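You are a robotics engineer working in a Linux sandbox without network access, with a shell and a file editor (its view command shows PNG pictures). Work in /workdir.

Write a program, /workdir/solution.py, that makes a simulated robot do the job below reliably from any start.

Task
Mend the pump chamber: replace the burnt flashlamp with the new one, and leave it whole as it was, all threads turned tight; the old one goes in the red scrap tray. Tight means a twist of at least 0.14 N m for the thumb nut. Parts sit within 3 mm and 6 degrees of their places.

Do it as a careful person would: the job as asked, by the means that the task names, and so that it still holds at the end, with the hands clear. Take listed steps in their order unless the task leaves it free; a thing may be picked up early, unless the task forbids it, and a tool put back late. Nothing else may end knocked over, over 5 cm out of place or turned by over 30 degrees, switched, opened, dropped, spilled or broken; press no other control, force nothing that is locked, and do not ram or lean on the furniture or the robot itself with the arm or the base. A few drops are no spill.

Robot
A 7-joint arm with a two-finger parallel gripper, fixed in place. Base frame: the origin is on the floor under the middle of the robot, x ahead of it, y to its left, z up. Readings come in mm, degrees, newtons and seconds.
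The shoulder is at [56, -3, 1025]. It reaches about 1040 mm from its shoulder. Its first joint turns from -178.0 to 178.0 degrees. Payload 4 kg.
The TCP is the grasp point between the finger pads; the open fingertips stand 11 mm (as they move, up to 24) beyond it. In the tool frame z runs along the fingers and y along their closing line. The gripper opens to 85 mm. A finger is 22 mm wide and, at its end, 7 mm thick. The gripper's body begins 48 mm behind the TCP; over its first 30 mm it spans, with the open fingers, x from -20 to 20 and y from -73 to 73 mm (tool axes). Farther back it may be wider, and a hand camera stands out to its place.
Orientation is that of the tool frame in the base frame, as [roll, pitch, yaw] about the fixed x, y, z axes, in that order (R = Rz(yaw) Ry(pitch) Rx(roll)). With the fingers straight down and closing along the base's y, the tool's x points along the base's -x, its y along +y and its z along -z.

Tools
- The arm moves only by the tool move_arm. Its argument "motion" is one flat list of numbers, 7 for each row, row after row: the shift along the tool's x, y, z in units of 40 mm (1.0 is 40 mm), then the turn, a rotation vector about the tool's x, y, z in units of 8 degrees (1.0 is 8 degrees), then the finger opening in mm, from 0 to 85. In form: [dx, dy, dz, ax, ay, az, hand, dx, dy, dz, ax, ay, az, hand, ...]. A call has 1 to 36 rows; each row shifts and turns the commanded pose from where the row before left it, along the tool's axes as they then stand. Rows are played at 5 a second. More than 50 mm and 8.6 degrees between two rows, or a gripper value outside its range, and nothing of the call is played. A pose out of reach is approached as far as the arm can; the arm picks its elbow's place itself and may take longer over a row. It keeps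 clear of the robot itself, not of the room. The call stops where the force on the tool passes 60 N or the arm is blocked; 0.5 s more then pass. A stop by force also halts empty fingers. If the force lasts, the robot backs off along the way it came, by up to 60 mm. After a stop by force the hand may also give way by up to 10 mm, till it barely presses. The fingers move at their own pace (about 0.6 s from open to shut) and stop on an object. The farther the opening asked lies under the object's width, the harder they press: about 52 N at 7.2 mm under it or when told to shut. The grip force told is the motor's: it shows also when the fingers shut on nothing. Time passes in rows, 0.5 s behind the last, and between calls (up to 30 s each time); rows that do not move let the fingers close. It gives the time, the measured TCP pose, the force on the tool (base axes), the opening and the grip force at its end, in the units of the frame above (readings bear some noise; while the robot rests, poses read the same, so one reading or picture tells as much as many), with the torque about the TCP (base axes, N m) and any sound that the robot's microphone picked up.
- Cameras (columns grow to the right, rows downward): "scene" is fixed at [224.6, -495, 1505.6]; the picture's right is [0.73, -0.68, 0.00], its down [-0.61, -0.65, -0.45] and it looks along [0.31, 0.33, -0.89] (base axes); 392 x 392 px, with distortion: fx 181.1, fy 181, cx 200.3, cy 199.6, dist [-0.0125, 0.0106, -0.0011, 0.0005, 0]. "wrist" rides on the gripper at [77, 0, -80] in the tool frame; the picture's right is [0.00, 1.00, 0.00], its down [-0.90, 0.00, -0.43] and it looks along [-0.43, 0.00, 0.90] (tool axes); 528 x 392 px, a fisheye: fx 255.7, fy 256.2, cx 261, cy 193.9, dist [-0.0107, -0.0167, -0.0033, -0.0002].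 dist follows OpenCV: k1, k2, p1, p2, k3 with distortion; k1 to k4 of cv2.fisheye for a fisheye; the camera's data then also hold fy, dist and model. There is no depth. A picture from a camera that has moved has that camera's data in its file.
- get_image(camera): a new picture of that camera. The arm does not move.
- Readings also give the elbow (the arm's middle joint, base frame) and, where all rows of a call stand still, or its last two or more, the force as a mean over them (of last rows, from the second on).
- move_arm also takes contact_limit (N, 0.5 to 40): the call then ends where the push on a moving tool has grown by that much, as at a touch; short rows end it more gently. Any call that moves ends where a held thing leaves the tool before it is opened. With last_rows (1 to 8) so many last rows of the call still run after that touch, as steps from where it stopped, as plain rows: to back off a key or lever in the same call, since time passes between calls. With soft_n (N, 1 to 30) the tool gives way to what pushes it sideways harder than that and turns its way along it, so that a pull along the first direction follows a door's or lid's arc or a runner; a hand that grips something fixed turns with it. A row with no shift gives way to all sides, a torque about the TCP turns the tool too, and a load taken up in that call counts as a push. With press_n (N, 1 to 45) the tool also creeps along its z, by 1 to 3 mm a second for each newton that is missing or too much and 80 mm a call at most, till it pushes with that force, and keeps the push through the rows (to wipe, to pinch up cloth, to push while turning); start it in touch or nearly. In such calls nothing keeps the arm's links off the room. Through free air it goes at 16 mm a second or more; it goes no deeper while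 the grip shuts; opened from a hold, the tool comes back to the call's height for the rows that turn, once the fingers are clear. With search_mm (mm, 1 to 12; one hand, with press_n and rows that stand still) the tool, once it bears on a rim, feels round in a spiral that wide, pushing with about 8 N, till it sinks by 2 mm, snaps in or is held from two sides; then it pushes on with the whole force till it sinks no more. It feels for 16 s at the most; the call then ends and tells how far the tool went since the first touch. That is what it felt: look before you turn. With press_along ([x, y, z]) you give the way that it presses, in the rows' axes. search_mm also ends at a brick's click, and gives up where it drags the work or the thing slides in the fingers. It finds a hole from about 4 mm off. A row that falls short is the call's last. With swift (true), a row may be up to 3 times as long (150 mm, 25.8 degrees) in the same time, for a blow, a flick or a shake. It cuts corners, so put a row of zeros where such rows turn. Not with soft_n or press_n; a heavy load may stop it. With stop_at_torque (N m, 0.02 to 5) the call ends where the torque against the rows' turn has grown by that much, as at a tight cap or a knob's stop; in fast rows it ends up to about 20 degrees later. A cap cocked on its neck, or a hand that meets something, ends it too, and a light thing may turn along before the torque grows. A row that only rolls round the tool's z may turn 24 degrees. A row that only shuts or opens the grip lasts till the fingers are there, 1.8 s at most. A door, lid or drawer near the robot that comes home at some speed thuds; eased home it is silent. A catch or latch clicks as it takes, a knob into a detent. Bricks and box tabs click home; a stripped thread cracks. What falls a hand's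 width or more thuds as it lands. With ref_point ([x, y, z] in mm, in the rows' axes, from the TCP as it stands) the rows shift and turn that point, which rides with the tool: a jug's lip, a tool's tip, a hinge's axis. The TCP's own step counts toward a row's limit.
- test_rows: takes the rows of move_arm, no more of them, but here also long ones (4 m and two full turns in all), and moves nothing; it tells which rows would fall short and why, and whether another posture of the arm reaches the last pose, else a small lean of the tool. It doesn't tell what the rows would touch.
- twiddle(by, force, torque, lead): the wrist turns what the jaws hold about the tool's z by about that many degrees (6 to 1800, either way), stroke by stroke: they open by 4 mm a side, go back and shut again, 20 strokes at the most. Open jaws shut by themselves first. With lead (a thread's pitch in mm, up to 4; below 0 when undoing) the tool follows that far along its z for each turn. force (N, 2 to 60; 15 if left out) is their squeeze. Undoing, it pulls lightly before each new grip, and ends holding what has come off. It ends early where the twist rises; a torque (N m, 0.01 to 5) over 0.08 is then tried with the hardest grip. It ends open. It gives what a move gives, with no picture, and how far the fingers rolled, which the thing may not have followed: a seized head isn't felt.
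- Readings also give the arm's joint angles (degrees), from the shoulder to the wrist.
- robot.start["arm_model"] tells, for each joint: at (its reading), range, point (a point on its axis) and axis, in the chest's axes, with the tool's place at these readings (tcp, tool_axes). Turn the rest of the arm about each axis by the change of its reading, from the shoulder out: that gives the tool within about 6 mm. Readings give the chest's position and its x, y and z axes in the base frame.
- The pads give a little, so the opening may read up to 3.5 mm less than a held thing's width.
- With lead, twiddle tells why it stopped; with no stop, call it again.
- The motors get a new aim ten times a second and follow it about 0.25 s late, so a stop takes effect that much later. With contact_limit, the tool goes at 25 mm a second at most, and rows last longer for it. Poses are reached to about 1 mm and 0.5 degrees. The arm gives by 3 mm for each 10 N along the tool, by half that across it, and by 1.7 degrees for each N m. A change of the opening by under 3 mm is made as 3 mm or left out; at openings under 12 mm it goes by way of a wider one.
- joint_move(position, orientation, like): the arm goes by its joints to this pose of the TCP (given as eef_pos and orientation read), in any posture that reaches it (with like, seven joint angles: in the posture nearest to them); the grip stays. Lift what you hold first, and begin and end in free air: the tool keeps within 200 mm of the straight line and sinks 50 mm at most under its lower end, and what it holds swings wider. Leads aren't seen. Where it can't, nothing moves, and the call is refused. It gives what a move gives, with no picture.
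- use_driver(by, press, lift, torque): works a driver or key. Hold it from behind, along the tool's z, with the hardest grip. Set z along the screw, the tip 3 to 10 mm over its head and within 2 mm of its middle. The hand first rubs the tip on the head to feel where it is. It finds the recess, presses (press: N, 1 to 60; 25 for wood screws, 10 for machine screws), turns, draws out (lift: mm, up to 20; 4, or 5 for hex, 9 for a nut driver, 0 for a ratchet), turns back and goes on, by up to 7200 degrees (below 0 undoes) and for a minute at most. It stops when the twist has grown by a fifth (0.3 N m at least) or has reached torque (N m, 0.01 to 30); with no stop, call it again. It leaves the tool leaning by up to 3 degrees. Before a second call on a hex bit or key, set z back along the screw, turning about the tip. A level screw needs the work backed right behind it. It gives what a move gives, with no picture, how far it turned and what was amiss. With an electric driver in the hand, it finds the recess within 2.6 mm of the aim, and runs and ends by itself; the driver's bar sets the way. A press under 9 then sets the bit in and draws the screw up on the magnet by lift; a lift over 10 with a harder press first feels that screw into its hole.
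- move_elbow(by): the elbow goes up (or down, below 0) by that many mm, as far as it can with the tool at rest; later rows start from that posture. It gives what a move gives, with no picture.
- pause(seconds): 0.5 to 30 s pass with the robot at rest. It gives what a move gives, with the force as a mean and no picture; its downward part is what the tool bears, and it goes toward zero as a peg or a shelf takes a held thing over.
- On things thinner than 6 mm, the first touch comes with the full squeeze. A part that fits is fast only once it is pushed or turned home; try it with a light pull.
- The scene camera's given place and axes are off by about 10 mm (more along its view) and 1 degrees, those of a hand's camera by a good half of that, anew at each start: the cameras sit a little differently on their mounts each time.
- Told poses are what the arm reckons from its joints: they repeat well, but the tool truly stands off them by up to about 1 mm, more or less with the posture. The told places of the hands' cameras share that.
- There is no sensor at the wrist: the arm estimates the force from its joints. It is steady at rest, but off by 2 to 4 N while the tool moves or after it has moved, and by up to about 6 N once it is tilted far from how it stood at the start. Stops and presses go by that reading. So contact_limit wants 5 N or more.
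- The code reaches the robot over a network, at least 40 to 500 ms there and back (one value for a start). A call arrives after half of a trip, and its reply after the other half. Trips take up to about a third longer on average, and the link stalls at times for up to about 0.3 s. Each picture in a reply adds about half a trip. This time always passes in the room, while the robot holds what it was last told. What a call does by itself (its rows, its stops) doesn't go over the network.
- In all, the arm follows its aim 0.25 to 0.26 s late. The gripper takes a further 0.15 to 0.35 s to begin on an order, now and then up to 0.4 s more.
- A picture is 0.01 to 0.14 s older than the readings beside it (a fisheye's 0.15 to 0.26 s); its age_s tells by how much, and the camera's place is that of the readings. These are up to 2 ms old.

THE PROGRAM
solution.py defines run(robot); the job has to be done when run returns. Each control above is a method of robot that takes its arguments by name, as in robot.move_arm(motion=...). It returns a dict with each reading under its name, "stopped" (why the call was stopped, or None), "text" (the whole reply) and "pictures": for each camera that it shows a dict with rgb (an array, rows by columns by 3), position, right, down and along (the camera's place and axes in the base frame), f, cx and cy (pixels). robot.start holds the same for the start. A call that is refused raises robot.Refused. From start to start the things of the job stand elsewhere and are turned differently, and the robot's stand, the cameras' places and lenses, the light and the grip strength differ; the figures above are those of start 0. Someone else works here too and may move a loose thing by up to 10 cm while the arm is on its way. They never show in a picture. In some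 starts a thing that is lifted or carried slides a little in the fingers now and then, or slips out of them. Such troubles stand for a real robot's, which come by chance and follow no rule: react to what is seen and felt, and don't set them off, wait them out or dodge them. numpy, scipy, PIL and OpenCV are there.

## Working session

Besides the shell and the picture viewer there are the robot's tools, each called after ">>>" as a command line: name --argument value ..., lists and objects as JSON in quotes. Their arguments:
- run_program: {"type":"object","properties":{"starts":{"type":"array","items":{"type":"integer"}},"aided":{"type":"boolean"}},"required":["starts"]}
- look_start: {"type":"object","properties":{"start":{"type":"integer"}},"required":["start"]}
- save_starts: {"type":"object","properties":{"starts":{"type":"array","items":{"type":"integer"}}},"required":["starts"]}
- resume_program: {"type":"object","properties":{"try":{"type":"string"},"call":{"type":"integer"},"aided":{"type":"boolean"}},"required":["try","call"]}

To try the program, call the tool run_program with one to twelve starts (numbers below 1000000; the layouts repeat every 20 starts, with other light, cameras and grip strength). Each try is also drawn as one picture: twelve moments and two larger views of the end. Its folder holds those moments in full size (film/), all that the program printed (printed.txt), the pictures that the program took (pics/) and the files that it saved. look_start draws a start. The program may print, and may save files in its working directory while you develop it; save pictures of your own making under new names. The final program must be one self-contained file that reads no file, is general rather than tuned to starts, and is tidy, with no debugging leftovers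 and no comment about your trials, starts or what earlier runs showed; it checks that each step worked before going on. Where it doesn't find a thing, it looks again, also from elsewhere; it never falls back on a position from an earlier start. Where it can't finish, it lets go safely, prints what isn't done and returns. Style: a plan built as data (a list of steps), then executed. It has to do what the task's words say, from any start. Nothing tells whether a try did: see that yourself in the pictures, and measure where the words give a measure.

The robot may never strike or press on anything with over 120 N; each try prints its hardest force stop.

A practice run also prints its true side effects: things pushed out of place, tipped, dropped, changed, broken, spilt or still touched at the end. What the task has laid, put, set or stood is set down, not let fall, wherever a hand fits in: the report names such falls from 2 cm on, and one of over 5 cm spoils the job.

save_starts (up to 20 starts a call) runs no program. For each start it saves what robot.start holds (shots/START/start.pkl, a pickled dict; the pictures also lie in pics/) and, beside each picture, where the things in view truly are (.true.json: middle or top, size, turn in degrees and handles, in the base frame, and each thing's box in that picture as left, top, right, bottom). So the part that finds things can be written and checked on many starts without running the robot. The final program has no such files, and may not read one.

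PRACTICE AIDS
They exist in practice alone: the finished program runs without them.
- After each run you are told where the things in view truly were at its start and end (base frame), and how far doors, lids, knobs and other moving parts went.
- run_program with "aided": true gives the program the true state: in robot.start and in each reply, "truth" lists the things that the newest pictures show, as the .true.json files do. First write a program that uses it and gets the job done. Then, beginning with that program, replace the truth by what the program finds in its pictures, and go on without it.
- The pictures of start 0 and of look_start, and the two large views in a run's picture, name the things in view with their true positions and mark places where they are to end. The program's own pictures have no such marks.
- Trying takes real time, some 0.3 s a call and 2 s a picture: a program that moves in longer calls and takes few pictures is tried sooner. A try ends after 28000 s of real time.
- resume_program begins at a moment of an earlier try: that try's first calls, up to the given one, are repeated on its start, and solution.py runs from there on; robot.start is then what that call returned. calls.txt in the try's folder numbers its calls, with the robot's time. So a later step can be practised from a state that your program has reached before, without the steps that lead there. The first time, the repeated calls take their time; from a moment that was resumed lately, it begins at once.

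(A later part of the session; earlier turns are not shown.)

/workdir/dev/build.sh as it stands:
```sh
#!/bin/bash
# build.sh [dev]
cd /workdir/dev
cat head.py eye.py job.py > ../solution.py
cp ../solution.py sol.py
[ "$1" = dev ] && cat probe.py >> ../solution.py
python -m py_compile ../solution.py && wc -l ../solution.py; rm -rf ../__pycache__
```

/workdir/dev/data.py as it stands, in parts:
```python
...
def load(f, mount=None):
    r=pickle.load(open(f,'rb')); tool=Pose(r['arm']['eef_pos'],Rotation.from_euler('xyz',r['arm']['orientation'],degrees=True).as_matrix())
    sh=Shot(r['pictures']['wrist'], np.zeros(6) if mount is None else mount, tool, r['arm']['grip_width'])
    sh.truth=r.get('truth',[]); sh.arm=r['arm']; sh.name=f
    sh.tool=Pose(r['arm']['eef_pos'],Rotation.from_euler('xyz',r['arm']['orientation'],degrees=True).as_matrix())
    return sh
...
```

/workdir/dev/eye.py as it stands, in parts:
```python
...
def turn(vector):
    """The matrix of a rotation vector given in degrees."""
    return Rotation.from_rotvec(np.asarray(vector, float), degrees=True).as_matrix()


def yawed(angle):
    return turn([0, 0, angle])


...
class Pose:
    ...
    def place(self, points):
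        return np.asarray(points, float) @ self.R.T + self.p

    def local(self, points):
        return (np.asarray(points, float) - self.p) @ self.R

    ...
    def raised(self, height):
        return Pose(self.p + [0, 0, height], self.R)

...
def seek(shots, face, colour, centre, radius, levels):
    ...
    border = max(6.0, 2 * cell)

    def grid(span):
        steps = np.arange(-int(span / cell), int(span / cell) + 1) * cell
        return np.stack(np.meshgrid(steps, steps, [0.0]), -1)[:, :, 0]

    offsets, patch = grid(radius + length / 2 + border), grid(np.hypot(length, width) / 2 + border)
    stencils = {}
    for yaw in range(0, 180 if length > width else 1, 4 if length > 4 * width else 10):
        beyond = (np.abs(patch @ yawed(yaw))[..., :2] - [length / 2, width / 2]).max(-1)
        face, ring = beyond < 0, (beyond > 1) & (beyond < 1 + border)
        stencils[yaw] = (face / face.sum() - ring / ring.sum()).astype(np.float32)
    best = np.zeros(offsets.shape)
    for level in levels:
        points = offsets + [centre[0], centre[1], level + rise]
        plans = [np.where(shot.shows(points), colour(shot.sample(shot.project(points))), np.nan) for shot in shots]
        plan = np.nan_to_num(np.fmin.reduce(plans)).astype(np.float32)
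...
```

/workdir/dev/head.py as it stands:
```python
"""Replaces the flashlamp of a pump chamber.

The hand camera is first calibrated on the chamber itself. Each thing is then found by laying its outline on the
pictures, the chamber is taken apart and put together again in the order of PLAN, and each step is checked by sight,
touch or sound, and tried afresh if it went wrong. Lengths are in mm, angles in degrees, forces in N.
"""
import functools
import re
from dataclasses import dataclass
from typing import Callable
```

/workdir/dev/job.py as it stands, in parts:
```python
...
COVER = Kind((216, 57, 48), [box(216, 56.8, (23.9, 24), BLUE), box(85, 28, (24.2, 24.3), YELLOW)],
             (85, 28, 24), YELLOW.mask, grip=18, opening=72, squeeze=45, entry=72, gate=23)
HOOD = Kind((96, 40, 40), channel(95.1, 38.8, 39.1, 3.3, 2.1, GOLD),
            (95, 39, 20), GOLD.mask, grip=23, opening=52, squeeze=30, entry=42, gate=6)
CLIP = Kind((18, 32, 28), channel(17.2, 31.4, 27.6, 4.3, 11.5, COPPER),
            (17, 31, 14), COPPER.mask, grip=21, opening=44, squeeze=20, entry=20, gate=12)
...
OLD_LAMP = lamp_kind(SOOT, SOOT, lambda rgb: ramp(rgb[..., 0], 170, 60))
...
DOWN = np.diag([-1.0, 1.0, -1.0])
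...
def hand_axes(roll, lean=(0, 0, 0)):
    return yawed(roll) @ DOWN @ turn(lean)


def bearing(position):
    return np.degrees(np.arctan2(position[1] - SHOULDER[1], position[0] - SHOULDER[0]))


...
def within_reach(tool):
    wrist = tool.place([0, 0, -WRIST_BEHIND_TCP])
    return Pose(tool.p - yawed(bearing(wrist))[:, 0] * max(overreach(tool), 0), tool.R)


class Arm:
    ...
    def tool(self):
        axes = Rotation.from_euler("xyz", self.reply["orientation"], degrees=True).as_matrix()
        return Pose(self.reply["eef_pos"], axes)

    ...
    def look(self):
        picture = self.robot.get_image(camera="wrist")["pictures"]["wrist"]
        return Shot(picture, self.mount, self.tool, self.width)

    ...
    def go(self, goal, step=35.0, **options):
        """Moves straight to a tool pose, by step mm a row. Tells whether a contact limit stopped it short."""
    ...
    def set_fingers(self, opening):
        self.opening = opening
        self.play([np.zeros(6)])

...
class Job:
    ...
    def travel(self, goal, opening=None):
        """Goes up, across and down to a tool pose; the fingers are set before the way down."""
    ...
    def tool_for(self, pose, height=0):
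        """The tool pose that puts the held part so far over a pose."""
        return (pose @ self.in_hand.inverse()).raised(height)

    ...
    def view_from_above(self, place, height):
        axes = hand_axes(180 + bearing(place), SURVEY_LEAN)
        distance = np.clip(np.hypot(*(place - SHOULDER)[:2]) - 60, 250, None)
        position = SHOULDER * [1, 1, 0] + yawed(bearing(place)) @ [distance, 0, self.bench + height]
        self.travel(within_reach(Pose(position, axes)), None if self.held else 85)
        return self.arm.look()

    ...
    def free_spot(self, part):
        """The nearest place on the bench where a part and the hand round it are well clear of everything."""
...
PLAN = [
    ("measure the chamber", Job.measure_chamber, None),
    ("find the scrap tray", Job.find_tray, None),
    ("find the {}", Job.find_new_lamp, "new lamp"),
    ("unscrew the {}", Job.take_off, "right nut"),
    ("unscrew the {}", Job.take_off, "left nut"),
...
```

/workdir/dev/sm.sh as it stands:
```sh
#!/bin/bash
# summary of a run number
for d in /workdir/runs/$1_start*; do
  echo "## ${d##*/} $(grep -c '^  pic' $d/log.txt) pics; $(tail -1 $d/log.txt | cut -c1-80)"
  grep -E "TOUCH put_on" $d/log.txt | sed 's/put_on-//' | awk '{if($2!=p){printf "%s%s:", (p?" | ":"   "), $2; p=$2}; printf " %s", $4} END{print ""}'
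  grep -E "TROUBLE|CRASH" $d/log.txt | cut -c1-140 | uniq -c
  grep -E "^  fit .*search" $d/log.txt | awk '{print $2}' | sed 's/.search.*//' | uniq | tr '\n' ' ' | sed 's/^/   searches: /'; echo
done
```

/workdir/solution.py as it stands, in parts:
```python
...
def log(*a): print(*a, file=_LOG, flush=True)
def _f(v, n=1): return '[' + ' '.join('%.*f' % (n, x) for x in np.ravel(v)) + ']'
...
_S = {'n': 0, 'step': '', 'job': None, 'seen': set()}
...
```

```bash
cd /workdir; dev/sm.sh 014 | head -80
```

```text
## 014_start60 107 pics; END
   newlamp: -0.4 | rightclip: 1.0 | leftclip: 10.9 1.0 | hood: -0.0 | cover: -0.7 | leftnut: 0.2 | rightnut: -0.3
   searches: in_tray 
## 014_start62 145 pics; END
   newlamp: -1.1
      6 !!! TROUBLE put_on-rightclip the right clip is nowhere to be seen
   searches: fetch 
## 014_start64 190 pics; END
   newlamp: -0.3 | rightclip: 1.1 | leftclip: 6.8 7.5 7.6 7.3 7.7 7.0 7.1 6.6 6.6 6.8 6.6 7.4 7.0 6.9 7.6 6.6 -1.6
      1 !!! TROUBLE put_on-leftclip it slipped out of the fingers
      3 !!! TROUBLE put_on-leftclip the fingers do not get round the left clip
      1 !!! TROUBLE put_on-leftclip the left clip does not go into its seat
      1 !!! TROUBLE put_on-leftclip the left clip is nowhere to be seen
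   searches: fetch set_aside 
## 014_start65 107 pics; END
   newlamp: -0.0 | rightclip: 1.1 | leftclip: 10.8 1.1 | hood: 0.2 | cover: -0.0 | leftnut: 0.4 | rightnut: -0.2
   searches: in_tray 
## 014_start70 113 pics; END
   newlamp: -0.1 | rightclip: 9.7 9.8 10.2 10.2 0.4 | leftclip: 0.5 | hood: -0.1 | cover: -0.4 | leftnut: -1.4 | rightnut: 0.3
   searches: in_tray 
## 014_start72 166 pics; END
   newlamp: 3.9 3.8 3.8 3.7 3.8 3.5 3.8 3.7 3.6 3.9 3.6 3.7 -0.6 | rightclip: 11.3 11.5 11.4 11.2 11.1 1.3 | leftclip: 11.0 1.2 | hood: 0.7
      1 !!! TROUBLE put_on-cover it slipped out of the fingers
      5 !!! TROUBLE put_on-cover the cover is nowhere to be seen
   searches: fetch 
## 014_start73 110 pics; END
   newlamp: -0.4 | rightclip: 10.1 10.2 10.0 9.3 0.0 | leftclip: 1.0 | hood: 0.6 | cover: 0.4 | leftnut: 0.5 | rightnut: -0.6
   searches: in_tray 
## 014_start75 106 pics; END
   newlamp: -0.0 | rightclip: 1.3 | leftclip: 0.7 | hood: 0.3 | cover: -0.5 | leftnut: -0.9 | rightnut: 0.1
   searches: in_tray 
## 014_start76 106 pics; END
   newlamp: -0.3 | rightclip: 1.2 | leftclip: 1.3 | hood: 0.2 | cover: -0.5 | leftnut: -1.9 | rightnut: 0.3
   searches: in_tray 
## 014_start78 111 pics; END
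   newlamp: -0.1 | rightclip: 10.1 14.3 9.9 9.2 -0.2 | leftclip: 0.8 | hood: 4.6 0.1 | cover: -0.2 | leftnut: -0.4 | rightnut: 0.1
   searches: in_tray 
```

```bash
cd /workdir; grep -n -E "=== STEP|TROUBLE|truth.*clip" runs/014_start62/log.txt | cut -c1-160 | head -60
```

```text
1:=== STEP measure_chamber
56:=== STEP find_tray
63:=== STEP find_new_lamp-newlamp
76:=== STEP take_off-rightnut
109:=== STEP take_off-leftnut
141:=== STEP take_off-cover
163:        truth ('contact clip', (610.0, -45.0, 954.0), -90.0, 0)
164:        truth ('contact clip', (610.0, -175.0, 954.0), -90.0, 0)
174:=== STEP take_off-hood
205:=== STEP take_off-leftclip
225:        truth ('contact clip', (470.0, -465.0, 970.0), -90.0, 0)
233:        truth ('contact clip', (470.0, -466.0, 914.0), -90.0, 0)
235:=== STEP take_off-rightclip
254:        truth ('contact clip', (440.0, 4.0, 971.0), -90.0, 0)
262:        truth ('contact clip', (441.0, 4.0, 915.0), -90.0, 0)
264:=== STEP scrap-burntlamp
299:=== STEP put_on-newlamp
358:=== STEP put_on-rightclip
367:        truth ('contact clip', (433.0, -25.0, 915.0), -87.0, 0)
408:!!! TROUBLE put_on-rightclip the right clip is nowhere to be seen
450:!!! TROUBLE put_on-rightclip the right clip is nowhere to be seen
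488:!!! TROUBLE put_on-rightclip the right clip is nowhere to be seen
528:!!! TROUBLE put_on-rightclip the right clip is nowhere to be seen
566:!!! TROUBLE put_on-rightclip the right clip is nowhere to be seen
605:!!! TROUBLE put_on-rightclip the right clip is nowhere to be seen
606:=== STEP withdraw
```

```bash
cd /workdir; sed -n 358,410p runs/014_start62/log.txt | cut -c1-200; cat dev/data.py dev/mont.py
```

```text
=== STEP put_on-rightclip
    fetch.approach.travel.go 708.2 [610.3 -111.4 1037.3] [-179.9 -0.4 -90.2] F [-0 -1 -0] w 28.2 0.1  
    fetch.approach.travel.go 710.3 [440.2 3.4 1037.8] [-179.9 0.0 -89.3] F [-0 -1 -1] w 28.2 0.0  
    fetch.approach.travel.set_fingers 711.5 [440.4 3.2 1037.9] [-179.9 0.0 -89.3] F [-0 -1 -2] w 44.2 0.0  
    fetch.approach.travel.go 712.7 [441.0 4.4 1000.5] [179.7 0.4 -89.8] F [0 -2 -0] w 44.2 0.1  
  pic 071_put_on-rightclip_put_on-fetch-approach-confirm
  fit fetch.approach.confirm.fit share 0.91 step [-0.4 0.1 -0.1 0.0 0.0 0.1] at [440.9 3.7 915.6] yaw 90.4 
    put_on.fetch.approach.go 714.1 [440.7 3.7 966.2] [-179.9 0.0 -89.8] F [-0 -0 -1] w 44.2 0.2  
  pic 072_put_on-rightclip_put_on-fetch-approach-confirm
        truth ('contact clip', (433.0, -25.0, 915.0), -87.0, 0)
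  fit fetch.approach.confirm.fit share 0.00 step [0.0 -2.5 0.0 0.0 0.0 0.2] at [443.5 3.7 915.6] yaw 90.6 
    find.view_from_above.travel.go 715.8 [440.7 4.0 1040.3] [-180.0 -0.3 -89.3] F [1 -1 -1] w 44.2 0.1  
    find.view_from_above.travel.set_fingers 717.2 [440.6 4.0 1040.1] [-180.0 -0.3 -89.3] F [1 -1 -1] w 85.1 0.0  
    find.view_from_above.travel.go 720.7 [382.4 50.3 1087.5] [179.9 -25.1 8.9] F [0 -1 -1] w 85.1 0.1  
  pic 073_put_on-rightclip_fetch-search-find-view_from_above
    find.view_from_above.travel.go 722.6 [380.7 -44.9 1088.0] [-179.7 -24.9 -8.3] F [0 -2 -2] w 85.1 0.0  
  pic 074_put_on-rightclip_fetch-search-find-view_from_above
    find.view_from_above.travel.go 724.6 [310.5 3.4 1086.4] [179.7 -25.3 1.2] F [0 -1 -1] w 85.1 0.0  
  pic 075_put_on-rightclip_fetch-search-find-view_from_above
    find.view_from_above.travel.go 727.0 [451.9 2.6 1087.2] [-179.9 -24.6 0.0] F [-1 -1 -1] w 85.1 0.0  
  pic 076_put_on-rightclip_fetch-search-find-view_from_above
  fit fetch.search.find.fit share 0.25 step [1.7 -3.8 1.4 -3.1 -1.2 3.2] at [432.3 -31.1 937.0] yaw 3.2 
  fit fetch.search.find.fit share 0.23 step [-3.6 -4.8 2.4 -4.2 -0.7 3.9] at [439.9 -32.1 918.0] yaw 4.0 
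  fit fetch.search.find.fit share 0.21 step [6.3 -3.6 -6.7 -2.9 2.1 1.0] at [424.0 -33.5 908.9] yaw 1.0 
    find.view_from_above.travel.go 729.3 [382.9 -104.2 1088.0] [-179.9 -25.1 -17.5] F [-0 -1 -1] w 85.1 0.0  
  pic 077_put_on-rightclip_fetch-search-find-view_from_above
  fit fetch.search.find.fit share 0.17 step [-1.1 -2.1 1.6 -2.7 4.1 2.1] at [439.9 -32.1 917.3] yaw 2.0 
    find.view_from_above.travel.go 732.1 [385.3 111.0 1086.8] [179.8 -24.9 18.7] F [-1 -1 -0] w 85.1 0.0  
  pic 078_put_on-rightclip_fetch-search-find-view_from_above
  fit fetch.search.find.fit share 0.20 step [-0.5 -5.5 10.8 -1.0 -4.0 0.7] at [440.4 -35.4 926.4] yaw 0.8 
    find.view_from_above.travel.go 733.9 [383.9 104.7 1152.3] [179.8 -25.2 18.1] F [-0 -1 -0] w 85.1 0.1  
  pic 079_put_on-rightclip_fetch-search-find-view_from_above
    find.view_from_above.travel.go 736.2 [383.1 -99.6 1150.3] [-179.9 -24.8 -17.1] F [-0 -1 -1] w 85.1 0.0  
  pic 080_put_on-rightclip_fetch-search-find-view_from_above
    find.view_from_above.travel.go 739.2 [309.8 5.0 1151.9] [179.8 -25.1 1.2] F [1 -2 -2] w 85.1 0.1  
  pic 081_put_on-rightclip_fetch-search-find-view_from_above
    find.view_from_above.travel.go 743.0 [531.7 2.4 1151.0] [-179.9 -24.8 0.1] F [1 -0 -0] w 85.1 0.1  
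  pic 082_put_on-rightclip_fetch-search-find-view_from_above
  fit fetch.search.find.fit share 0.27 step [1.4 -3.9 -0.4 -2.6 -0.1 3.4] at [434.5 -31.2 935.2] yaw 3.4 
  fit fetch.search.find.fit share 0.12 step [5.5 -2.7 3.1 -3.5 1.2 0.8] at [418.0 -30.1 958.7] yaw 0.8 
  fit fetch.search.find.fit share 0.00 step [-0.9 -0.0 0.3 0.1 -0.0 0.8] at [445.2 -27.3 915.9] yaw 0.8 
    find.view_from_above.travel.go 746.8 [390.8 -232.1 1150.5] [-179.4 -25.0 -35.2] F [0 -0 -2] w 85.1 0.1  
  pic 083_put_on-rightclip_fetch-search-find-view_from_above
  fit fetch.search.find.fit share 0.33 step [0.1 -2.3 -0.1 -1.6 0.1 2.6] at [425.5 -32.2 915.5] yaw 2.6 
  fit fetch.search.find.fit share 0.27 step [0.8 -3.3 -0.2 -1.2 0.1 2.4] at [439.1 -30.6 945.4] yaw 2.4 
  fit fetch.search.find.fit share 0.17 step [0.1 -3.8 -9.8 -0.8 -3.5 -4.1] at [451.4 -31.2 935.8] yaw -4.0 
  fit fetch.search.find.fit share 0.06 step [1.0 -3.5 -0.2 -1.6 -0.2 3.2] at [465.2 -28.3 975.4] yaw 3.2 
    find.view_from_above.travel.go 752.1 [392.1 239.3 1150.1] [179.9 -24.5 35.7] F [-0 -1 -1] w 85.1 0.1  
  pic 084_put_on-rightclip_fetch-search-find-view_from_above
  fit fetch.search.find.fit share 0.14 step [5.9 -2.6 -0.8 -0.1 -4.7 -3.1] at [480.4 -48.0 914.9] yaw -3.1 
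!!! TROUBLE put_on-rightclip the right clip is nowhere to be seen
    find.view_from_above.travel.go 755.7 [382.9 50.0 1086.9] [-179.5 -25.2 8.9] F [-1 -1 -1] w 85.1 0.0  
  pic 085_put_on-rightclip_fetch-search-find-view_from_above
import pickle,glob,os,numpy as np,cv2
from vis import *
def load(f, mount=None):
    r=pickle.load(open(f,'rb')); tool=Pose(r['arm']['eef_pos'],Rotation.from_euler('xyz',r['arm']['orientation'],degrees=True).as_matrix())
    sh=Shot(r['pictures']['wrist'], np.zeros(6) if mount is None else mount, tool, r['arm']['grip_width'])
    sh.truth=r.get('truth',[]); sh.arm=r['arm']; sh.name=f
    sh.tool=Pose(r['arm']['eef_pos'],Rotation.from_euler('xyz',r['arm']['orientation'],degrees=True).as_matrix())
    return sh
def one(d,pat): return sorted(glob.glob(f'{d}/*{pat}.pkl'))
def truth(sh,name,near=None):
    ts=[t for t in sh.truth if name in t['name'] and 'centre' in t]
    if not ts: return None
    t=ts[0] if near is None else min(ts,key=lambda t:np.linalg.norm(np.array(t['centre'])-near))
    P=Pose(t['centre'],yawed(t['yaw']%180)); P.t=t['tilt']; return P
def crop(sh,box,k=4):
    l,t,r,b=box; m=np.clip(sh.rgb[t:b,l:r,::-1],0,255).astype(np.uint8)
    return cv2.resize(m,None,fx=k,fy=k,interpolation=cv2.INTER_CUBIC)
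def tile(ims,cols,out='/workdir/m.png'):
    h=max(m.shape[0] for m in ims); w=max(m.shape[1] for m in ims); rows=-(-len(ims)//cols)
    W=np.zeros((h*rows,w*cols,3),np.uint8)
    for i,m in enumerate(ims): W[i//cols*h:i//cols*h+m.shape[0], i%cols*w:i%cols*w+m.shape[1]]=m
    cv2.imwrite(out,W)

def draw(sh,solids,pose,box=None,k=3,reach=1.5,pad=15,size=None):
    m=match_edges(sh,solids,pose,reach)
    if not m: return np.zeros((10,10,3),np.uint8)
    pts,q,n,w=m; px=sh.project(pose.place(pts))
    if box is None:
        lo=np.maximum(px.min(0)-pad,0).astype(int); hi=np.minimum(px.max(0)+pad,[528,392]).astype(int); box=(lo[0],lo[1],hi[0],hi[1])
    if size: k=size/max(box[2]-box[0],box[3]-box[1])
    im=crop(sh,box,k); r=((px-q)*n).sum(1)
    for a,wi,ri in zip(px,w,r):
        c=(0,255,0) if wi>0.2 and abs(ri)<1.2 else (255,0,255)
        cv2.circle(im,tuple(((a-box[:2]+0.5)*k-0.5).round().astype(int)),1,c,-1)
    cv2.putText(im,sh.name.split('start')[-1][:-4],(2,12),0,0.42,(0,255,255),1)
    return im
def resid_report(items,solids_list,keyfn):
    """items: (shot,pose,solids). mean outward residual in mm by key"""
    from collections import defaultdict
    acc=defaultdict(list)
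    for sh,pose,solids in items:
        m=match_edges(sh,solids,pose,3)
        if not m: continue
        pts,q,n,w=m; W=pose.place(pts); px=sh.project(W); mm=np.linalg.norm(W-sh.camera.p,axis=1)/255
        r=((q-px)*n).sum(1)*mm
        for p,ri,wi in zip(pts,r,w): acc[keyfn(p)].append((ri,wi))
    for k in sorted(acc,key=str):
        a=np.array(acc[k]); g=a[a[:,1]>0.3,0]
        if len(g): print('  ',k,len(a),'found %.2f'%(len(g)/len(a)),'med %.2f'%np.median(g),'iqr %.2f'%np.subtract(*np.percentile(g,[75,25])))
import sys, cv2, numpy as np
# usage: mont.py out cols scale files...
out, cols, sc = sys.argv[1], int(sys.argv[2]), float(sys.argv[3])
ims=[]
for f in sys.argv[4:]:
    crop=None
    if '@' in f: f,c=f.split('@'); crop=list(map(int,c.split(',')))
    m=cv2.imread(f) if f.endswith('png') else np.ascontiguousarray(list(__import__('pickle').load(open(f,'rb'))['pictures'].values())[0]['rgb'][:,:,::-1])
    if crop: m=m[crop[1]:crop[3],crop[0]:crop[2]]
    m=cv2.resize(m,None,fx=sc,fy=sc,interpolation=cv2.INTER_CUBIC)
    cv2.putText(m,'/'.join(f.split('/')[-2:])[-30:],(4,14),0,0.45,(0,255,255),1)
    ims.append(m)
h=max(m.shape[0] for m in ims); w=max(m.shape[1] for m in ims)
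rows=-(-len(ims)//cols)
W=np.zeros((h*rows,w*cols,3),np.uint8)
for i,m in enumerate(ims): W[i//cols*h:i//cols*h+m.shape[0], i%cols*w:i%cols*w+m.shape[1]]=m
cv2.imwrite(out,W)
```

```bash
cd /workdir; python dev/mont.py m.png 3 1 runs/014_start62/07[1-6]*.pkl
```

```text
(no output)
```

View /workdir/m.png

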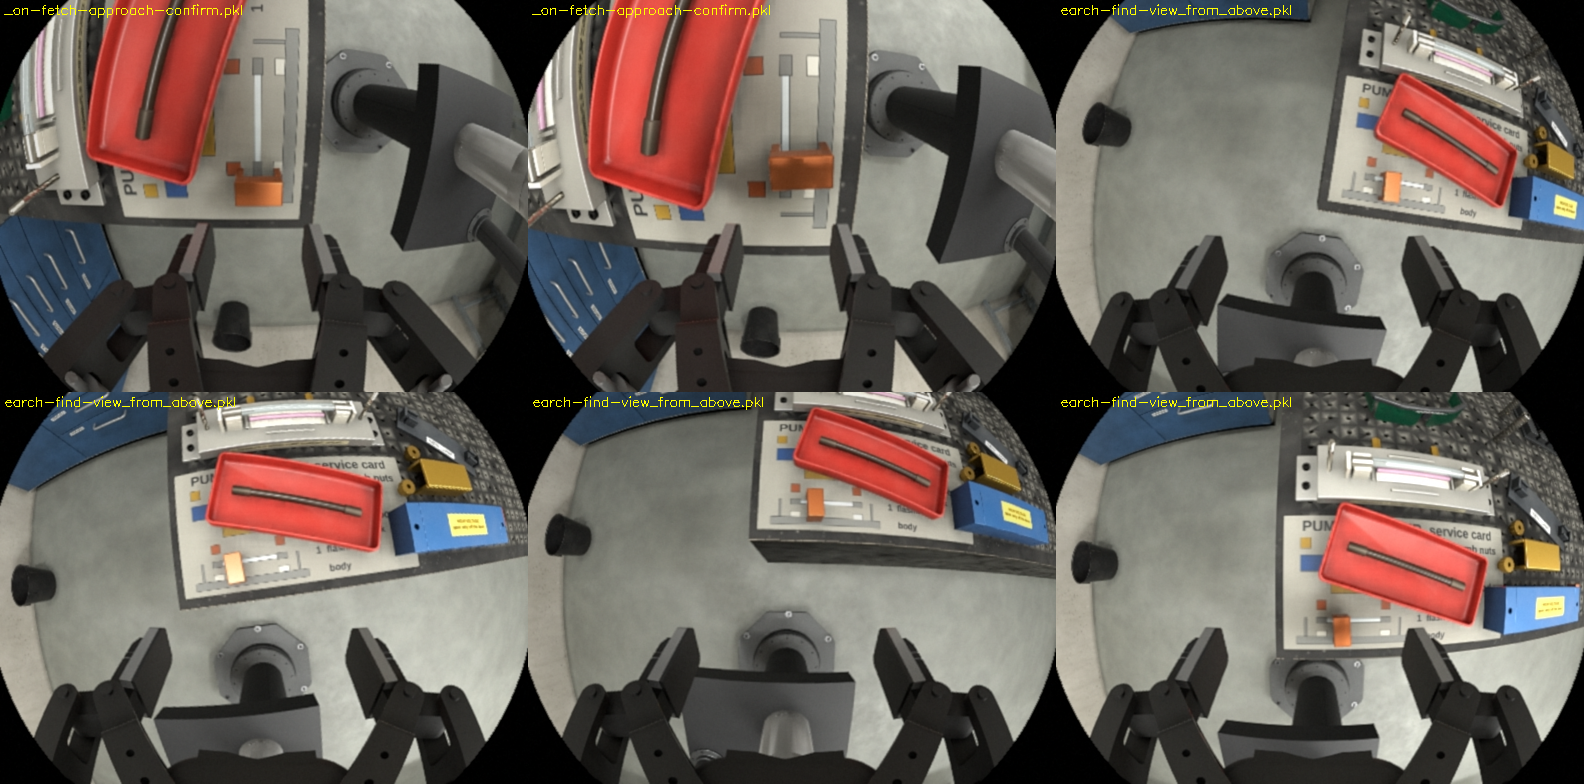

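```bash
cd /workdir; n=$(grep -n "slipped out" runs/014_start64/log.txt | head -1 | cut -d: -f1); sed -n "$((n-16)),$((n+12))p" runs/014_start64/log.txt | cut -c1-260; echo; n=$(grep -n "slipped out" runs/014_start72/log.txt | head -1 | cut -d: -f1); sed -n "$((n-16)),$((n+40))p" runs/014_start72/log.txt | cut -c1-260; ls runs/014_start64 | grep -v pkl; cat runs/014_start64/printed.txt
```

```text
    fetch.approach.travel.go 727.6 [513.0 -143.3 998.7] [179.9 0.0 -89.4] F [-0 1 -0] w 44.3 0.0  
  pic 072_put_on-leftclip_put_on-fetch-approach-confirm
  fit fetch.approach.confirm.fit share 1.00 step [0.2 0.3 0.0 0.0 0.0 -0.4] at [512.6 -142.9 914.2] yaw 90.2 
    put_on.fetch.approach.go 729.1 [512.7 -142.8 964.7] [179.9 0.1 -89.9] F [0 2 0] w 44.3 0.1  
  pic 073_put_on-leftclip_put_on-fetch-approach-confirm
  fit fetch.approach.confirm.fit share 0.99 step [-0.3 -0.3 -0.0 0.0 0.0 0.4] at [512.9 -143.2 914.2] yaw 90.7 
    put_on.fetch.approach.go 731.5 [513.0 -143.5 935.4] [179.9 0.0 -89.4] F [0 2 -0] w 44.3 0.0  
  pic 074_put_on-leftclip_put_on-fetch-approach-confirm
  fit fetch.approach.confirm.fit share 0.96 step [0.0 0.1 0.1 0.0 0.0 0.0] at [512.8 -143.2 914.3] yaw 90.7 
    put_on.fetch.set_fingers 733.1 [512.9 -143.4 935.5] [-180.0 0.0 -89.4] F [-0 2 -0] w 31.9 60.1  
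  pic 075_put_on-leftclip_put_on-fetch
        truth ('contact clip', (513.0, -144.0, 915.0), -89.0, 0)
  fit put_on.fetch.fit share 0.98 step [0.1 -0.3 -0.1 0.0 0.0 0.0] at [513.2 -143.1 914.2] yaw 90.6 
    put_on.fetch.go 735.4 [512.3 -143.8 960.0] [179.9 0.0 -89.4] F [-2 3 -2] w 31.9 60.0  
    put_on.insert.travel.go 736.9 [512.6 -143.8 1048.6] [-180.0 0.0 -89.4] F [-1 0 1] w 22.5 3.0  ['heard: thud']
    put_on.insert.travel.go 737.5 [512.4 -142.2 1047.4] [179.9 0.0 -89.4] F [-1 0 1] w 20.4 0.2 stopped in row 1: the held thing left the tool; the commanded pose is now the measured one 
!!! TROUBLE put_on-leftclip it slipped out of the fingers
    find.view_from_above.travel.set_fingers 739.0 [512.7 -142.2 1047.4] [180.0 0.0 -89.3] F [-1 0 1] w 85.3 0.0  
    find.view_from_above.travel.go 742.1 [452.9 -74.5 1086.6] [179.8 -25.0 -11.0] F [-2 4 -1] w 85.3 0.1  
  pic 076_put_on-leftclip_fetch-search-find-view_from_above
        truth ('contact clip', (554.0, -113.0, 910.0), 157.0, 90)
    find.view_from_above.travel.go 743.9 [458.2 -174.5 1085.3] [-179.7 -25.0 -23.3] F [0 2 -1] w 85.3 0.2  
  pic 077_put_on-leftclip_fetch-search-find-view_from_above
  fit fetch.search.find.fit share 0.22 step [0.9 -0.5 -1.3 3.9 -0.8 1.7] at [617.0 -80.4 952.9] yaw 1.7 
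  fit fetch.search.find.fit share 0.34 step [8.2 0.4 -5.2 2.5 -21.5 -16.9] at [551.9 -110.5 908.9] yaw -18.2 
  fit fetch.search.find.fit share 0.17 step [-1.3 -4.9 19.1 -2.3 -14.1 -1.1] at [599.3 -82.2 953.3] yaw -0.9 
  fit fetch.search.find.fit share 0.22 step [-11.6 -3.1 18.2 2.9 -1.2 0.9] at [617.4 -80.4 952.4] yaw 0.8 
  fit fetch.search.find.fit share 0.26 step [8.9 -3.2 0.9 -5.1 -16.9 -5.9] at [596.5 -83.1 955.1] yaw -5.3 
    find.view_from_above.travel.go 746.2 [386.8 -121.1 1086.5] [179.9 -25.1 -20.5] F [-1 4 0] w 85.3 0.0  

    fetch.approach.travel.go 844.0 [503.4 91.5 1019.2] [179.9 0.0 -89.7] F [0 -0 1] w 72.3 0.1  
  pic 102_put_on-cover_put_on-fetch-approach-confirm
  fit fetch.approach.confirm.fit share 1.00 step [0.2 -0.3 0.3 0.0 0.0 0.0] at [503.9 91.6 924.7] yaw 90.0 
    put_on.fetch.approach.go 845.2 [503.9 91.4 985.0] [180.0 0.1 -90.3] F [0 0 2] w 72.3 0.1  
  pic 103_put_on-cover_put_on-fetch-approach-confirm
  fit fetch.approach.confirm.fit share 1.00 step [-0.3 0.3 -0.1 0.0 0.0 0.0] at [503.6 91.3 924.5] yaw 90.0 
    put_on.fetch.approach.go 847.9 [504.1 91.7 942.1] [-180.0 0.1 -89.7] F [0 0 2] w 72.3 0.0  
  pic 104_put_on-cover_put_on-fetch-approach-confirm
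  fit fetch.approach.confirm.fit share 1.00 step [-0.4 -0.1 0.2 0.0 0.0 0.0] at [503.7 90.9 924.7] yaw 90.0 
    put_on.fetch.set_fingers 849.3 [504.1 91.7 942.2] [-180.0 0.0 -89.7] F [0 1 2] w 57.3 33.7  
  pic 105_put_on-cover_put_on-fetch
        truth ('chamber cover', (504.0, 91.0, 925.0), -90.0, 0)
  fit put_on.fetch.fit share 0.95 step [0.0 -0.0 0.2 0.0 0.0 -0.2] at [504.1 91.0 924.9] yaw 90.1 
    put_on.fetch.go 851.3 [504.2 91.6 967.5] [-180.0 0.1 -89.7] F [0 0 -3] w 57.3 33.8  
    put_on.insert.travel.go 852.7 [503.9 91.4 1053.8] [-180.0 0.0 -89.7] F [0 1 -4] w 57.3 33.5  
    put_on.insert.travel.go 854.2 [660.3 90.0 1054.7] [179.9 0.0 -89.7] F [-1 0 0] w 45.3 0.1 stopped in row 6: the held thing left the tool; the commanded pose is now the measured one 
!!! TROUBLE put_on-cover it slipped out of the fingers
    find.view_from_above.travel.set_fingers 855.6 [659.9 89.8 1054.9] [179.9 0.1 -89.8] F [-0 -0 0] w 85.2 0.0  
    find.view_from_above.travel.go 859.2 [602.5 131.4 1086.6] [-180.0 -25.1 13.5] F [1 -1 1] w 85.2 0.1  
  pic 106_put_on-cover_fetch-search-find-view_from_above
        truth ('chamber cover', (487.0, 93.0, 925.0), -89.0, 180)
    find.view_from_above.travel.go 860.7 [600.6 29.6 1086.0] [-180.0 -25.0 3.2] F [-1 1 2] w 85.2 0.0  
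  pic 107_put_on-cover_fetch-search-find-view_from_above
  fit fetch.search.find.fit share 0.14 step [0.4 -0.1 -1.2 1.4 1.3 -0.3] at [662.7 89.7 953.3] yaw 89.7 
  fit fetch.search.find.fit share 0.05 step [-3.2 2.5 4.7 10.3 15.6 4.9] at [629.1 115.1 969.1] yaw 6.5 
  fit fetch.search.find.fit share 0.04 step [-2.0 1.9 5.1 -10.0 10.5 -2.7] at [632.1 83.4 1019.5] yaw 16.4 
  fit fetch.search.find.fit share 0.09 step [3.6 -6.6 -13.1 -15.2 -1.1 10.0] at [553.1 138.3 911.3] yaw 90.0 
  fit fetch.search.find.fit share 0.00 step [4.0 -2.8 -7.0 15.1 -3.2 -1.5] at [615.3 -44.2 917.4] yaw -1.9 
  fit fetch.search.find.fit share 0.00 step [0.3 0.9 -6.0 -12.4 -4.3 1.5] at [580.1 -13.3 918.4] yaw 101.9 
    find.view_from_above.travel.go 863.9 [530.8 80.4 1086.7] [179.7 -24.8 9.9] F [-0 0 1] w 85.2 0.1  
  pic 108_put_on-cover_fetch-search-find-view_from_above
  fit fetch.search.find.fit share 0.10 step [-3.6 1.0 -1.5 -2.8 10.3 -0.5] at [654.6 85.7 962.9] yaw 89.2 
  fit fetch.search.find.fit share 0.09 step [-0.9 -0.4 15.9 -1.9 -1.1 1.5] at [682.8 56.2 940.4] yaw 1.6 
  fit fetch.search.find.fit share 0.08 step [-3.6 -4.6 18.8 -1.6 0.7 0.1] at [682.4 122.0 943.3] yaw 0.1 
  fit fetch.search.find.fit share 0.00 step [2.7 0.1 -18.4 0.4 -7.6 0.3] at [686.3 94.1 906.1] yaw 0.3 
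  fit fetch.search.find.fit share 0.05 step [8.4 -1.2 -8.7 -3.6 32.1 -5.7] at [631.3 60.1 965.7] yaw -7.5 
  fit fetch.search.find.fit share 0.07 step [8.8 4.5 -34.2 16.1 1.8 10.0] at [531.4 138.4 890.2] yaw 90.1 
  fit fetch.search.find.fit share 0.05 step [-5.2 -7.4 -8.8 -2.0 -22.6 6.6] at [629.4 121.3 965.7] yaw 177.4 
    find.view_from_above.travel.go 867.5 [671.8 80.2 1086.4] [-179.8 -25.1 7.5] F [-1 -2 1] w 85.2 0.0  
  pic 109_put_on-cover_fetch-search-find-view_from_above
  fit fetch.search.find.fit share 0.13 step [4.6 -4.9 -13.7 2.4 0.6 -0.2] at [665.2 84.6 940.7] yaw 89.8 
  fit fetch.search.find.fit share 0.00 step [0.0 -4.6 3.4 0.1 0.5 -0.3] at [627.5 89.3 1017.9] yaw 89.7 
  fit fetch.search.find.fit share 0.04 step [0.6 -2.0 -0.6 -0.4 -0.5 4.3] at [580.5 -21.8 943.9] yaw 104.3 
  fit fetch.search.find.fit share 0.06 step [-1.2 -0.4 -0.2 -0.4 0.1 -0.5] at [687.1 58.5 954.2] yaw -0.5 
  fit fetch.search.find.fit share 0.06 step [3.9 5.5 -4.3 3.1 1.6 -7.9] at [597.9 107.1 1020.2] yaw 2.1 
  fit fetch.search.find.fit share 0.03 step [7.3 0.7 -2.8 1.6 -2.0 0.5] at [602.3 71.3 1011.7] yaw 0.5 
  fit fetch.search.find.fit share 0.03 step [1.2 0.9 -5.1 0.7 2.4 2.8] at [549.3 127.2 929.4] yaw 122.8 
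  fit fetch.search.find.fit share 0.02 step [2.0 0.4 -6.6 13.9 -2.0 -1.4] at [610.9 -31.7 927.9] yaw -1.6 
    find.view_from_above.travel.go 871.0 [599.1 -33.0 1086.3] [-179.9 -25.2 -3.5] F [1 0 2] w 85.2 0.0  
  pic 110_put_on-cover_fetch-search-find-view_from_above
  fit fetch.search.find.fit share 0.13 step [-4.0 5.6 -22.9 -6.1 -1.7 -0.4] at [657.1 85.2 941.5] yaw 89.7 
  fit fetch.search.find.fit share 0.04 step [0.3 1.6 -0.3 -0.5 -0.1 -0.2] at [632.6 60.5 964.2] yaw -0.2 
  fit fetch.search.find.fit share 0.04 step [-1.9 11.8 1.0 6.3 12.1 7.7] at [632.7 115.0 955.5] yaw 8.4 
  fit fetch.search.find.fit share 0.00 step [0.0 -1.1 0.1 0.4 -0.1 -1.0] at [649.6 29.2 1024.6] yaw 119.0 
  fit fetch.search.find.fit share 0.03 step [0.5 -0.8 -2.3 -1.5 2.8 -0.5] at [693.6 69.9 982.2] yaw 9.5 
  fit fetch.search.find.fit share 0.03 step [1.3 -3.2 -4.0 -0.1 -0.0 -6.8] at [603.0 -36.0 970.4] yaw 73.2 
    find.view_from_above.travel.go 875.0 [604.6 195.9 1085.6] [-180.0 -24.7 19.6] F [1 -1 1] w 85.2 0.0  
calls.txt
film
film.png
log.txt
pics
printed.txt
solution.py
Stopped, as the left clip is nowhere to be seen. Not done: snap on the left clip; put on the hood; put on the cover; screw the left nut tight; screw the right nut tight; see that the burnt lamp is still in the tray; take the hand away
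```

```bash
cd /workdir; grep -l -E "left the tool|slipped|Dropped" runs/*/log.txt; for f in $(grep -l -E "left the tool" runs/01[1-3]*/log.txt); do echo "# $f"; grep -B6 -A4 "left the tool" $f | cut -c1-220 | head -30; done
```

```text
runs/011_start45/log.txt
runs/014_start64/log.txt
runs/014_start72/log.txt
# runs/011_start45/log.txt
go 521.2 [659.4, 5.1, 1003.3] [179.9, 0.0, -89.9] F [2.4, -0.1, -1.1] T [0.07, 0.6, -0.25] w 44.5 0.0  
  pic 050_clipA_near
down 523.2 [659.8, 4.9, 975.2] [179.9, 0.0, -89.9] F [0.0, 0.0, -1.0] T [-0.04, 0.14, -0.06] w 44.5 0.1  
  pic 051_clipA_open
grip 524.4 [660.0, 4.9, 975.4] [179.9, 0.0, -89.9] F [0.0, 0.0, -0.8] T [-0.03, 0.1, -0.13] w 32.0 44.5  
  pic 052_clipA_grip
lift 526.0 [660.0, 4.9, 1003.1] [179.9, 0.0, -89.9] F [1.3, -0.9, -1.1] T [0.0, 0.21, -0.06] w 20.3 0.1 stopped in row 6: the held thing left the tool; the commanded pose is now the measured one ['heard: pop']
  pic 053_clipA_lift
        ('contact clip', (660.0, 5.0, 955.0), -90.0, 0) rel [  0.    0.1 -48.1]
FAIL lost clipA
```

```bash
cd /workdir; python dev/mont.py m.png 3 1 runs/014_start72/10[2-7]*.pkl runs/014_start64/07[5-7]*.pkl; cat runs/014_start72/printed.txt; grep -n "heard" runs/014_start72/log.txt | cut -c1-200
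```

```text
Stopped, as the cover is nowhere to be seen. Not done: put on the cover; screw the left nut tight; screw the right nut tight; see that the burnt lamp is still in the tray; take the hand away
219:    take_off.fetch.go 563.0 [661.0 154.5 1002.8] [179.9 0.0 -90.1] F [-0 -0 0] w 32.1 34.0  ['heard: pop']
248:    take_off.fetch.go 584.4 [660.8 24.5 1002.5] [179.8 0.1 -90.0] F [1 -0 0] w 32.1 33.4  ['heard: pop']
495:    put_on.press_home 767.0 [660.4 24.2 991.7] [-179.2 -0.1 -89.9] F [-4 -0 20] w 0.0 24.1  ['heard: snap']
541:    put_on.press_home 808.0 [660.2 154.3 991.6] [-178.9 0.0 -90.0] F [-6 -1 31] w 0.0 24.0  ['heard: snap']
```

View /workdir/m.png

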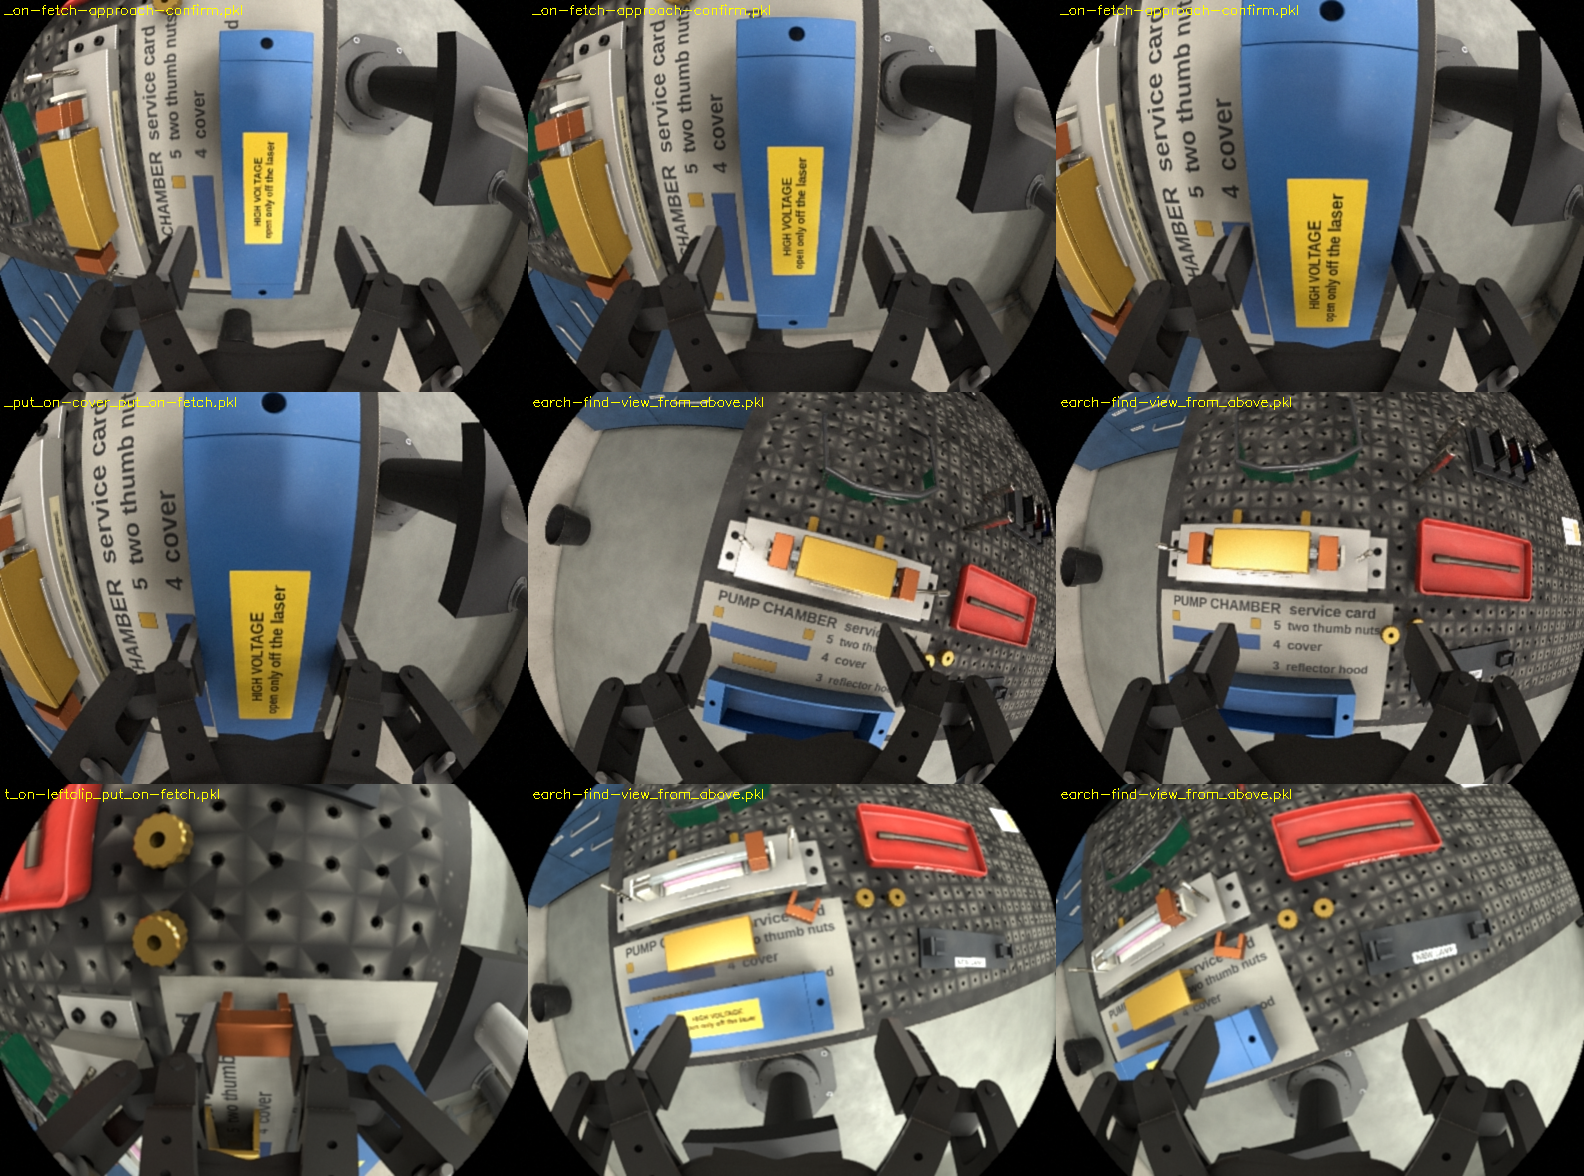

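```bash
cd /workdir
sed -i 's/range(0, 180 if length > width else 1,/range(0, 180 if length != width else 1,/' dev/eye.py
cp dev/job.py dev/job_v1.py; cp dev/eye.py dev/eye_v1.py
cat > dev/drop.py <<'E'

# ---- dev: drop every part instead of setting it aside, then photograph it
_rng = None
_NAMES = {'left nut': 'nut', 'right nut': 'nut', 'cover': 'cover', 'hood': 'hood', 'left clip': 'clip', 'right clip': 'clip', 'burnt lamp': 'burnt'}
def _drop(self):
    global _rng
    if _rng is None: _rng = np.random.default_rng(int(abs(self.arm.mount[0]) * 1e6))
    part = self.held; kind = part.kind
    try: spot = self.free_spot(part)
    except Trouble: spot = self.chamber @ Pose([0, 100, -30])
    q = self.chamber.local(spot.p); q[1] = min(q[1], 120); q[0] = min(q[0], 70)
    near = _rng.random() < (0.35 if kind in (CLIP, HOOD, COVER) else 0.0)
    if near: q[:2] = _rng.uniform(-60, 60), _rng.uniform(40, 65)
    spot = Pose(self.chamber.place(q), spot.R)
    t = self.tool_for(spot)
    lean = [_rng.uniform(-60, 60), _rng.uniform(-15, 15) if kind is COVER else _rng.uniform(-25, 50), 0]
    if kind is OLD_LAMP: lean = [0, 0, 0]
    t = Pose([*t.p[:2], self.bench + 170], t.R @ turn([0, 0, _rng.uniform(-20, 20)]))
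    self.travel(within_reach(t)); t = within_reach(Pose(t.p, t.R @ turn(lean))); self.arm.go(t)
    dz = _rng.uniform(30, 60) if kind is not OLD_LAMP else _rng.uniform(0, 120)
    self.arm.go(t.raised(-dz), step=5, contact_limit=8)
    where = self.arm.tool @ self.in_hand
    log('DROP', part.name, 'near', near, 'lean', _f(lean), 'centre over bench %.0f' % (where.p[2] - self.bench))
    self.held = None
    try: self.arm.set_fingers(85)
    except Trouble: pass
    self.arm.go(self.arm.tool.raised(50))
    _S['step'] = 'wide-' + part.name.replace(' ', '')
    shots = [self.view_from_above(self.chamber.place(self.chamber.local(where.p) + np.r_[side, 0] * 140), 186) for side in ((0.4, 0), (-0.4, 0), (0, 0.5), (0, -0.5))]
    others = [o.pose.p for o in self.parts.values() if o.kind is kind and o is not part]
    ts = [t for s in shots for t in s.truth if _NAMES[part.name] in t['name'] and 'centre' in t and all(np.linalg.norm(np.array(t['centre']) - o) > 12 for o in others)]
    if not ts: log('GONE', part.name); part.pose = Pose([0, 900, 0]); return
    t = ts[0]; part.pose = Pose(t['centre'], yawed(t['yaw'])); log('LIES', part.name, t, 'from', _f(where.p))
    _S['step'] = 'close-' + part.name.replace(' ', '')
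    c = part.pose.p + _rng.normal(0, 6, 3)
    for roll in (45, 135, 225, 315):
        axes = hand_axes(bearing(c) + roll)
        self.travel(within_reach(Pose([*(c + 35 * axes[:, 0])[:2], max(self.bench + 136, c[2] + 90)], axes)))
        self.arm.look()
Job.set_aside = _drop
PLAN[9] = ('drop {}', Job.take_off, 'burnt lamp'); del PLAN[10:]
E
dev/build.sh dev; cat dev/drop.py >> solution.py; python -m py_compile solution.py; rm -rf __pycache__; python - <<'E'
import json,glob
print({t['name'] for f in glob.glob('/workdir/shots/0/**/*.true.json',recursive=True) for t in (lambda j: j if isinstance(j,list) else j.get('things',[]))(json.load(open(f)))})
E
grep -h -o "truth ('[a-z A-Z]*'" runs/014_start60/log.txt | sort | uniq -c; df -h /workdir | tail -1
```

```text
1108 ../solution.py
{'red scrap tray', 'lamp rest', 'new flashlamp', 'chamber cover', 'scrap tray', 'thumb nut'}
      1 truth ('beam viewing card'
      1 truth ('blue glass filter'
      5 truth ('burnt flashlamp'
      4 truth ('chamber cover'
     12 truth ('contact clip'
      1 truth ('filter rack'
      1 truth ('grey glass filter'
      1 truth ('lamp rest'
      1 truth ('laser power knob'
      1 truth ('laser safety glasses'
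      1 truth ('laser switch'
      1 truth ('long steel post'
      3 truth ('new flashlamp'
      1 truth ('post holder thumbscrew'
      1 truth ('red glass filter'
      1 truth ('red scrap tray'
      6 truth ('reflector hood'
      1 truth ('scrap tray'
      1 truth ('short steel post'
     14 truth ('thumb nut'
/dev/vda        252G  4.2G   77G   6% /
```

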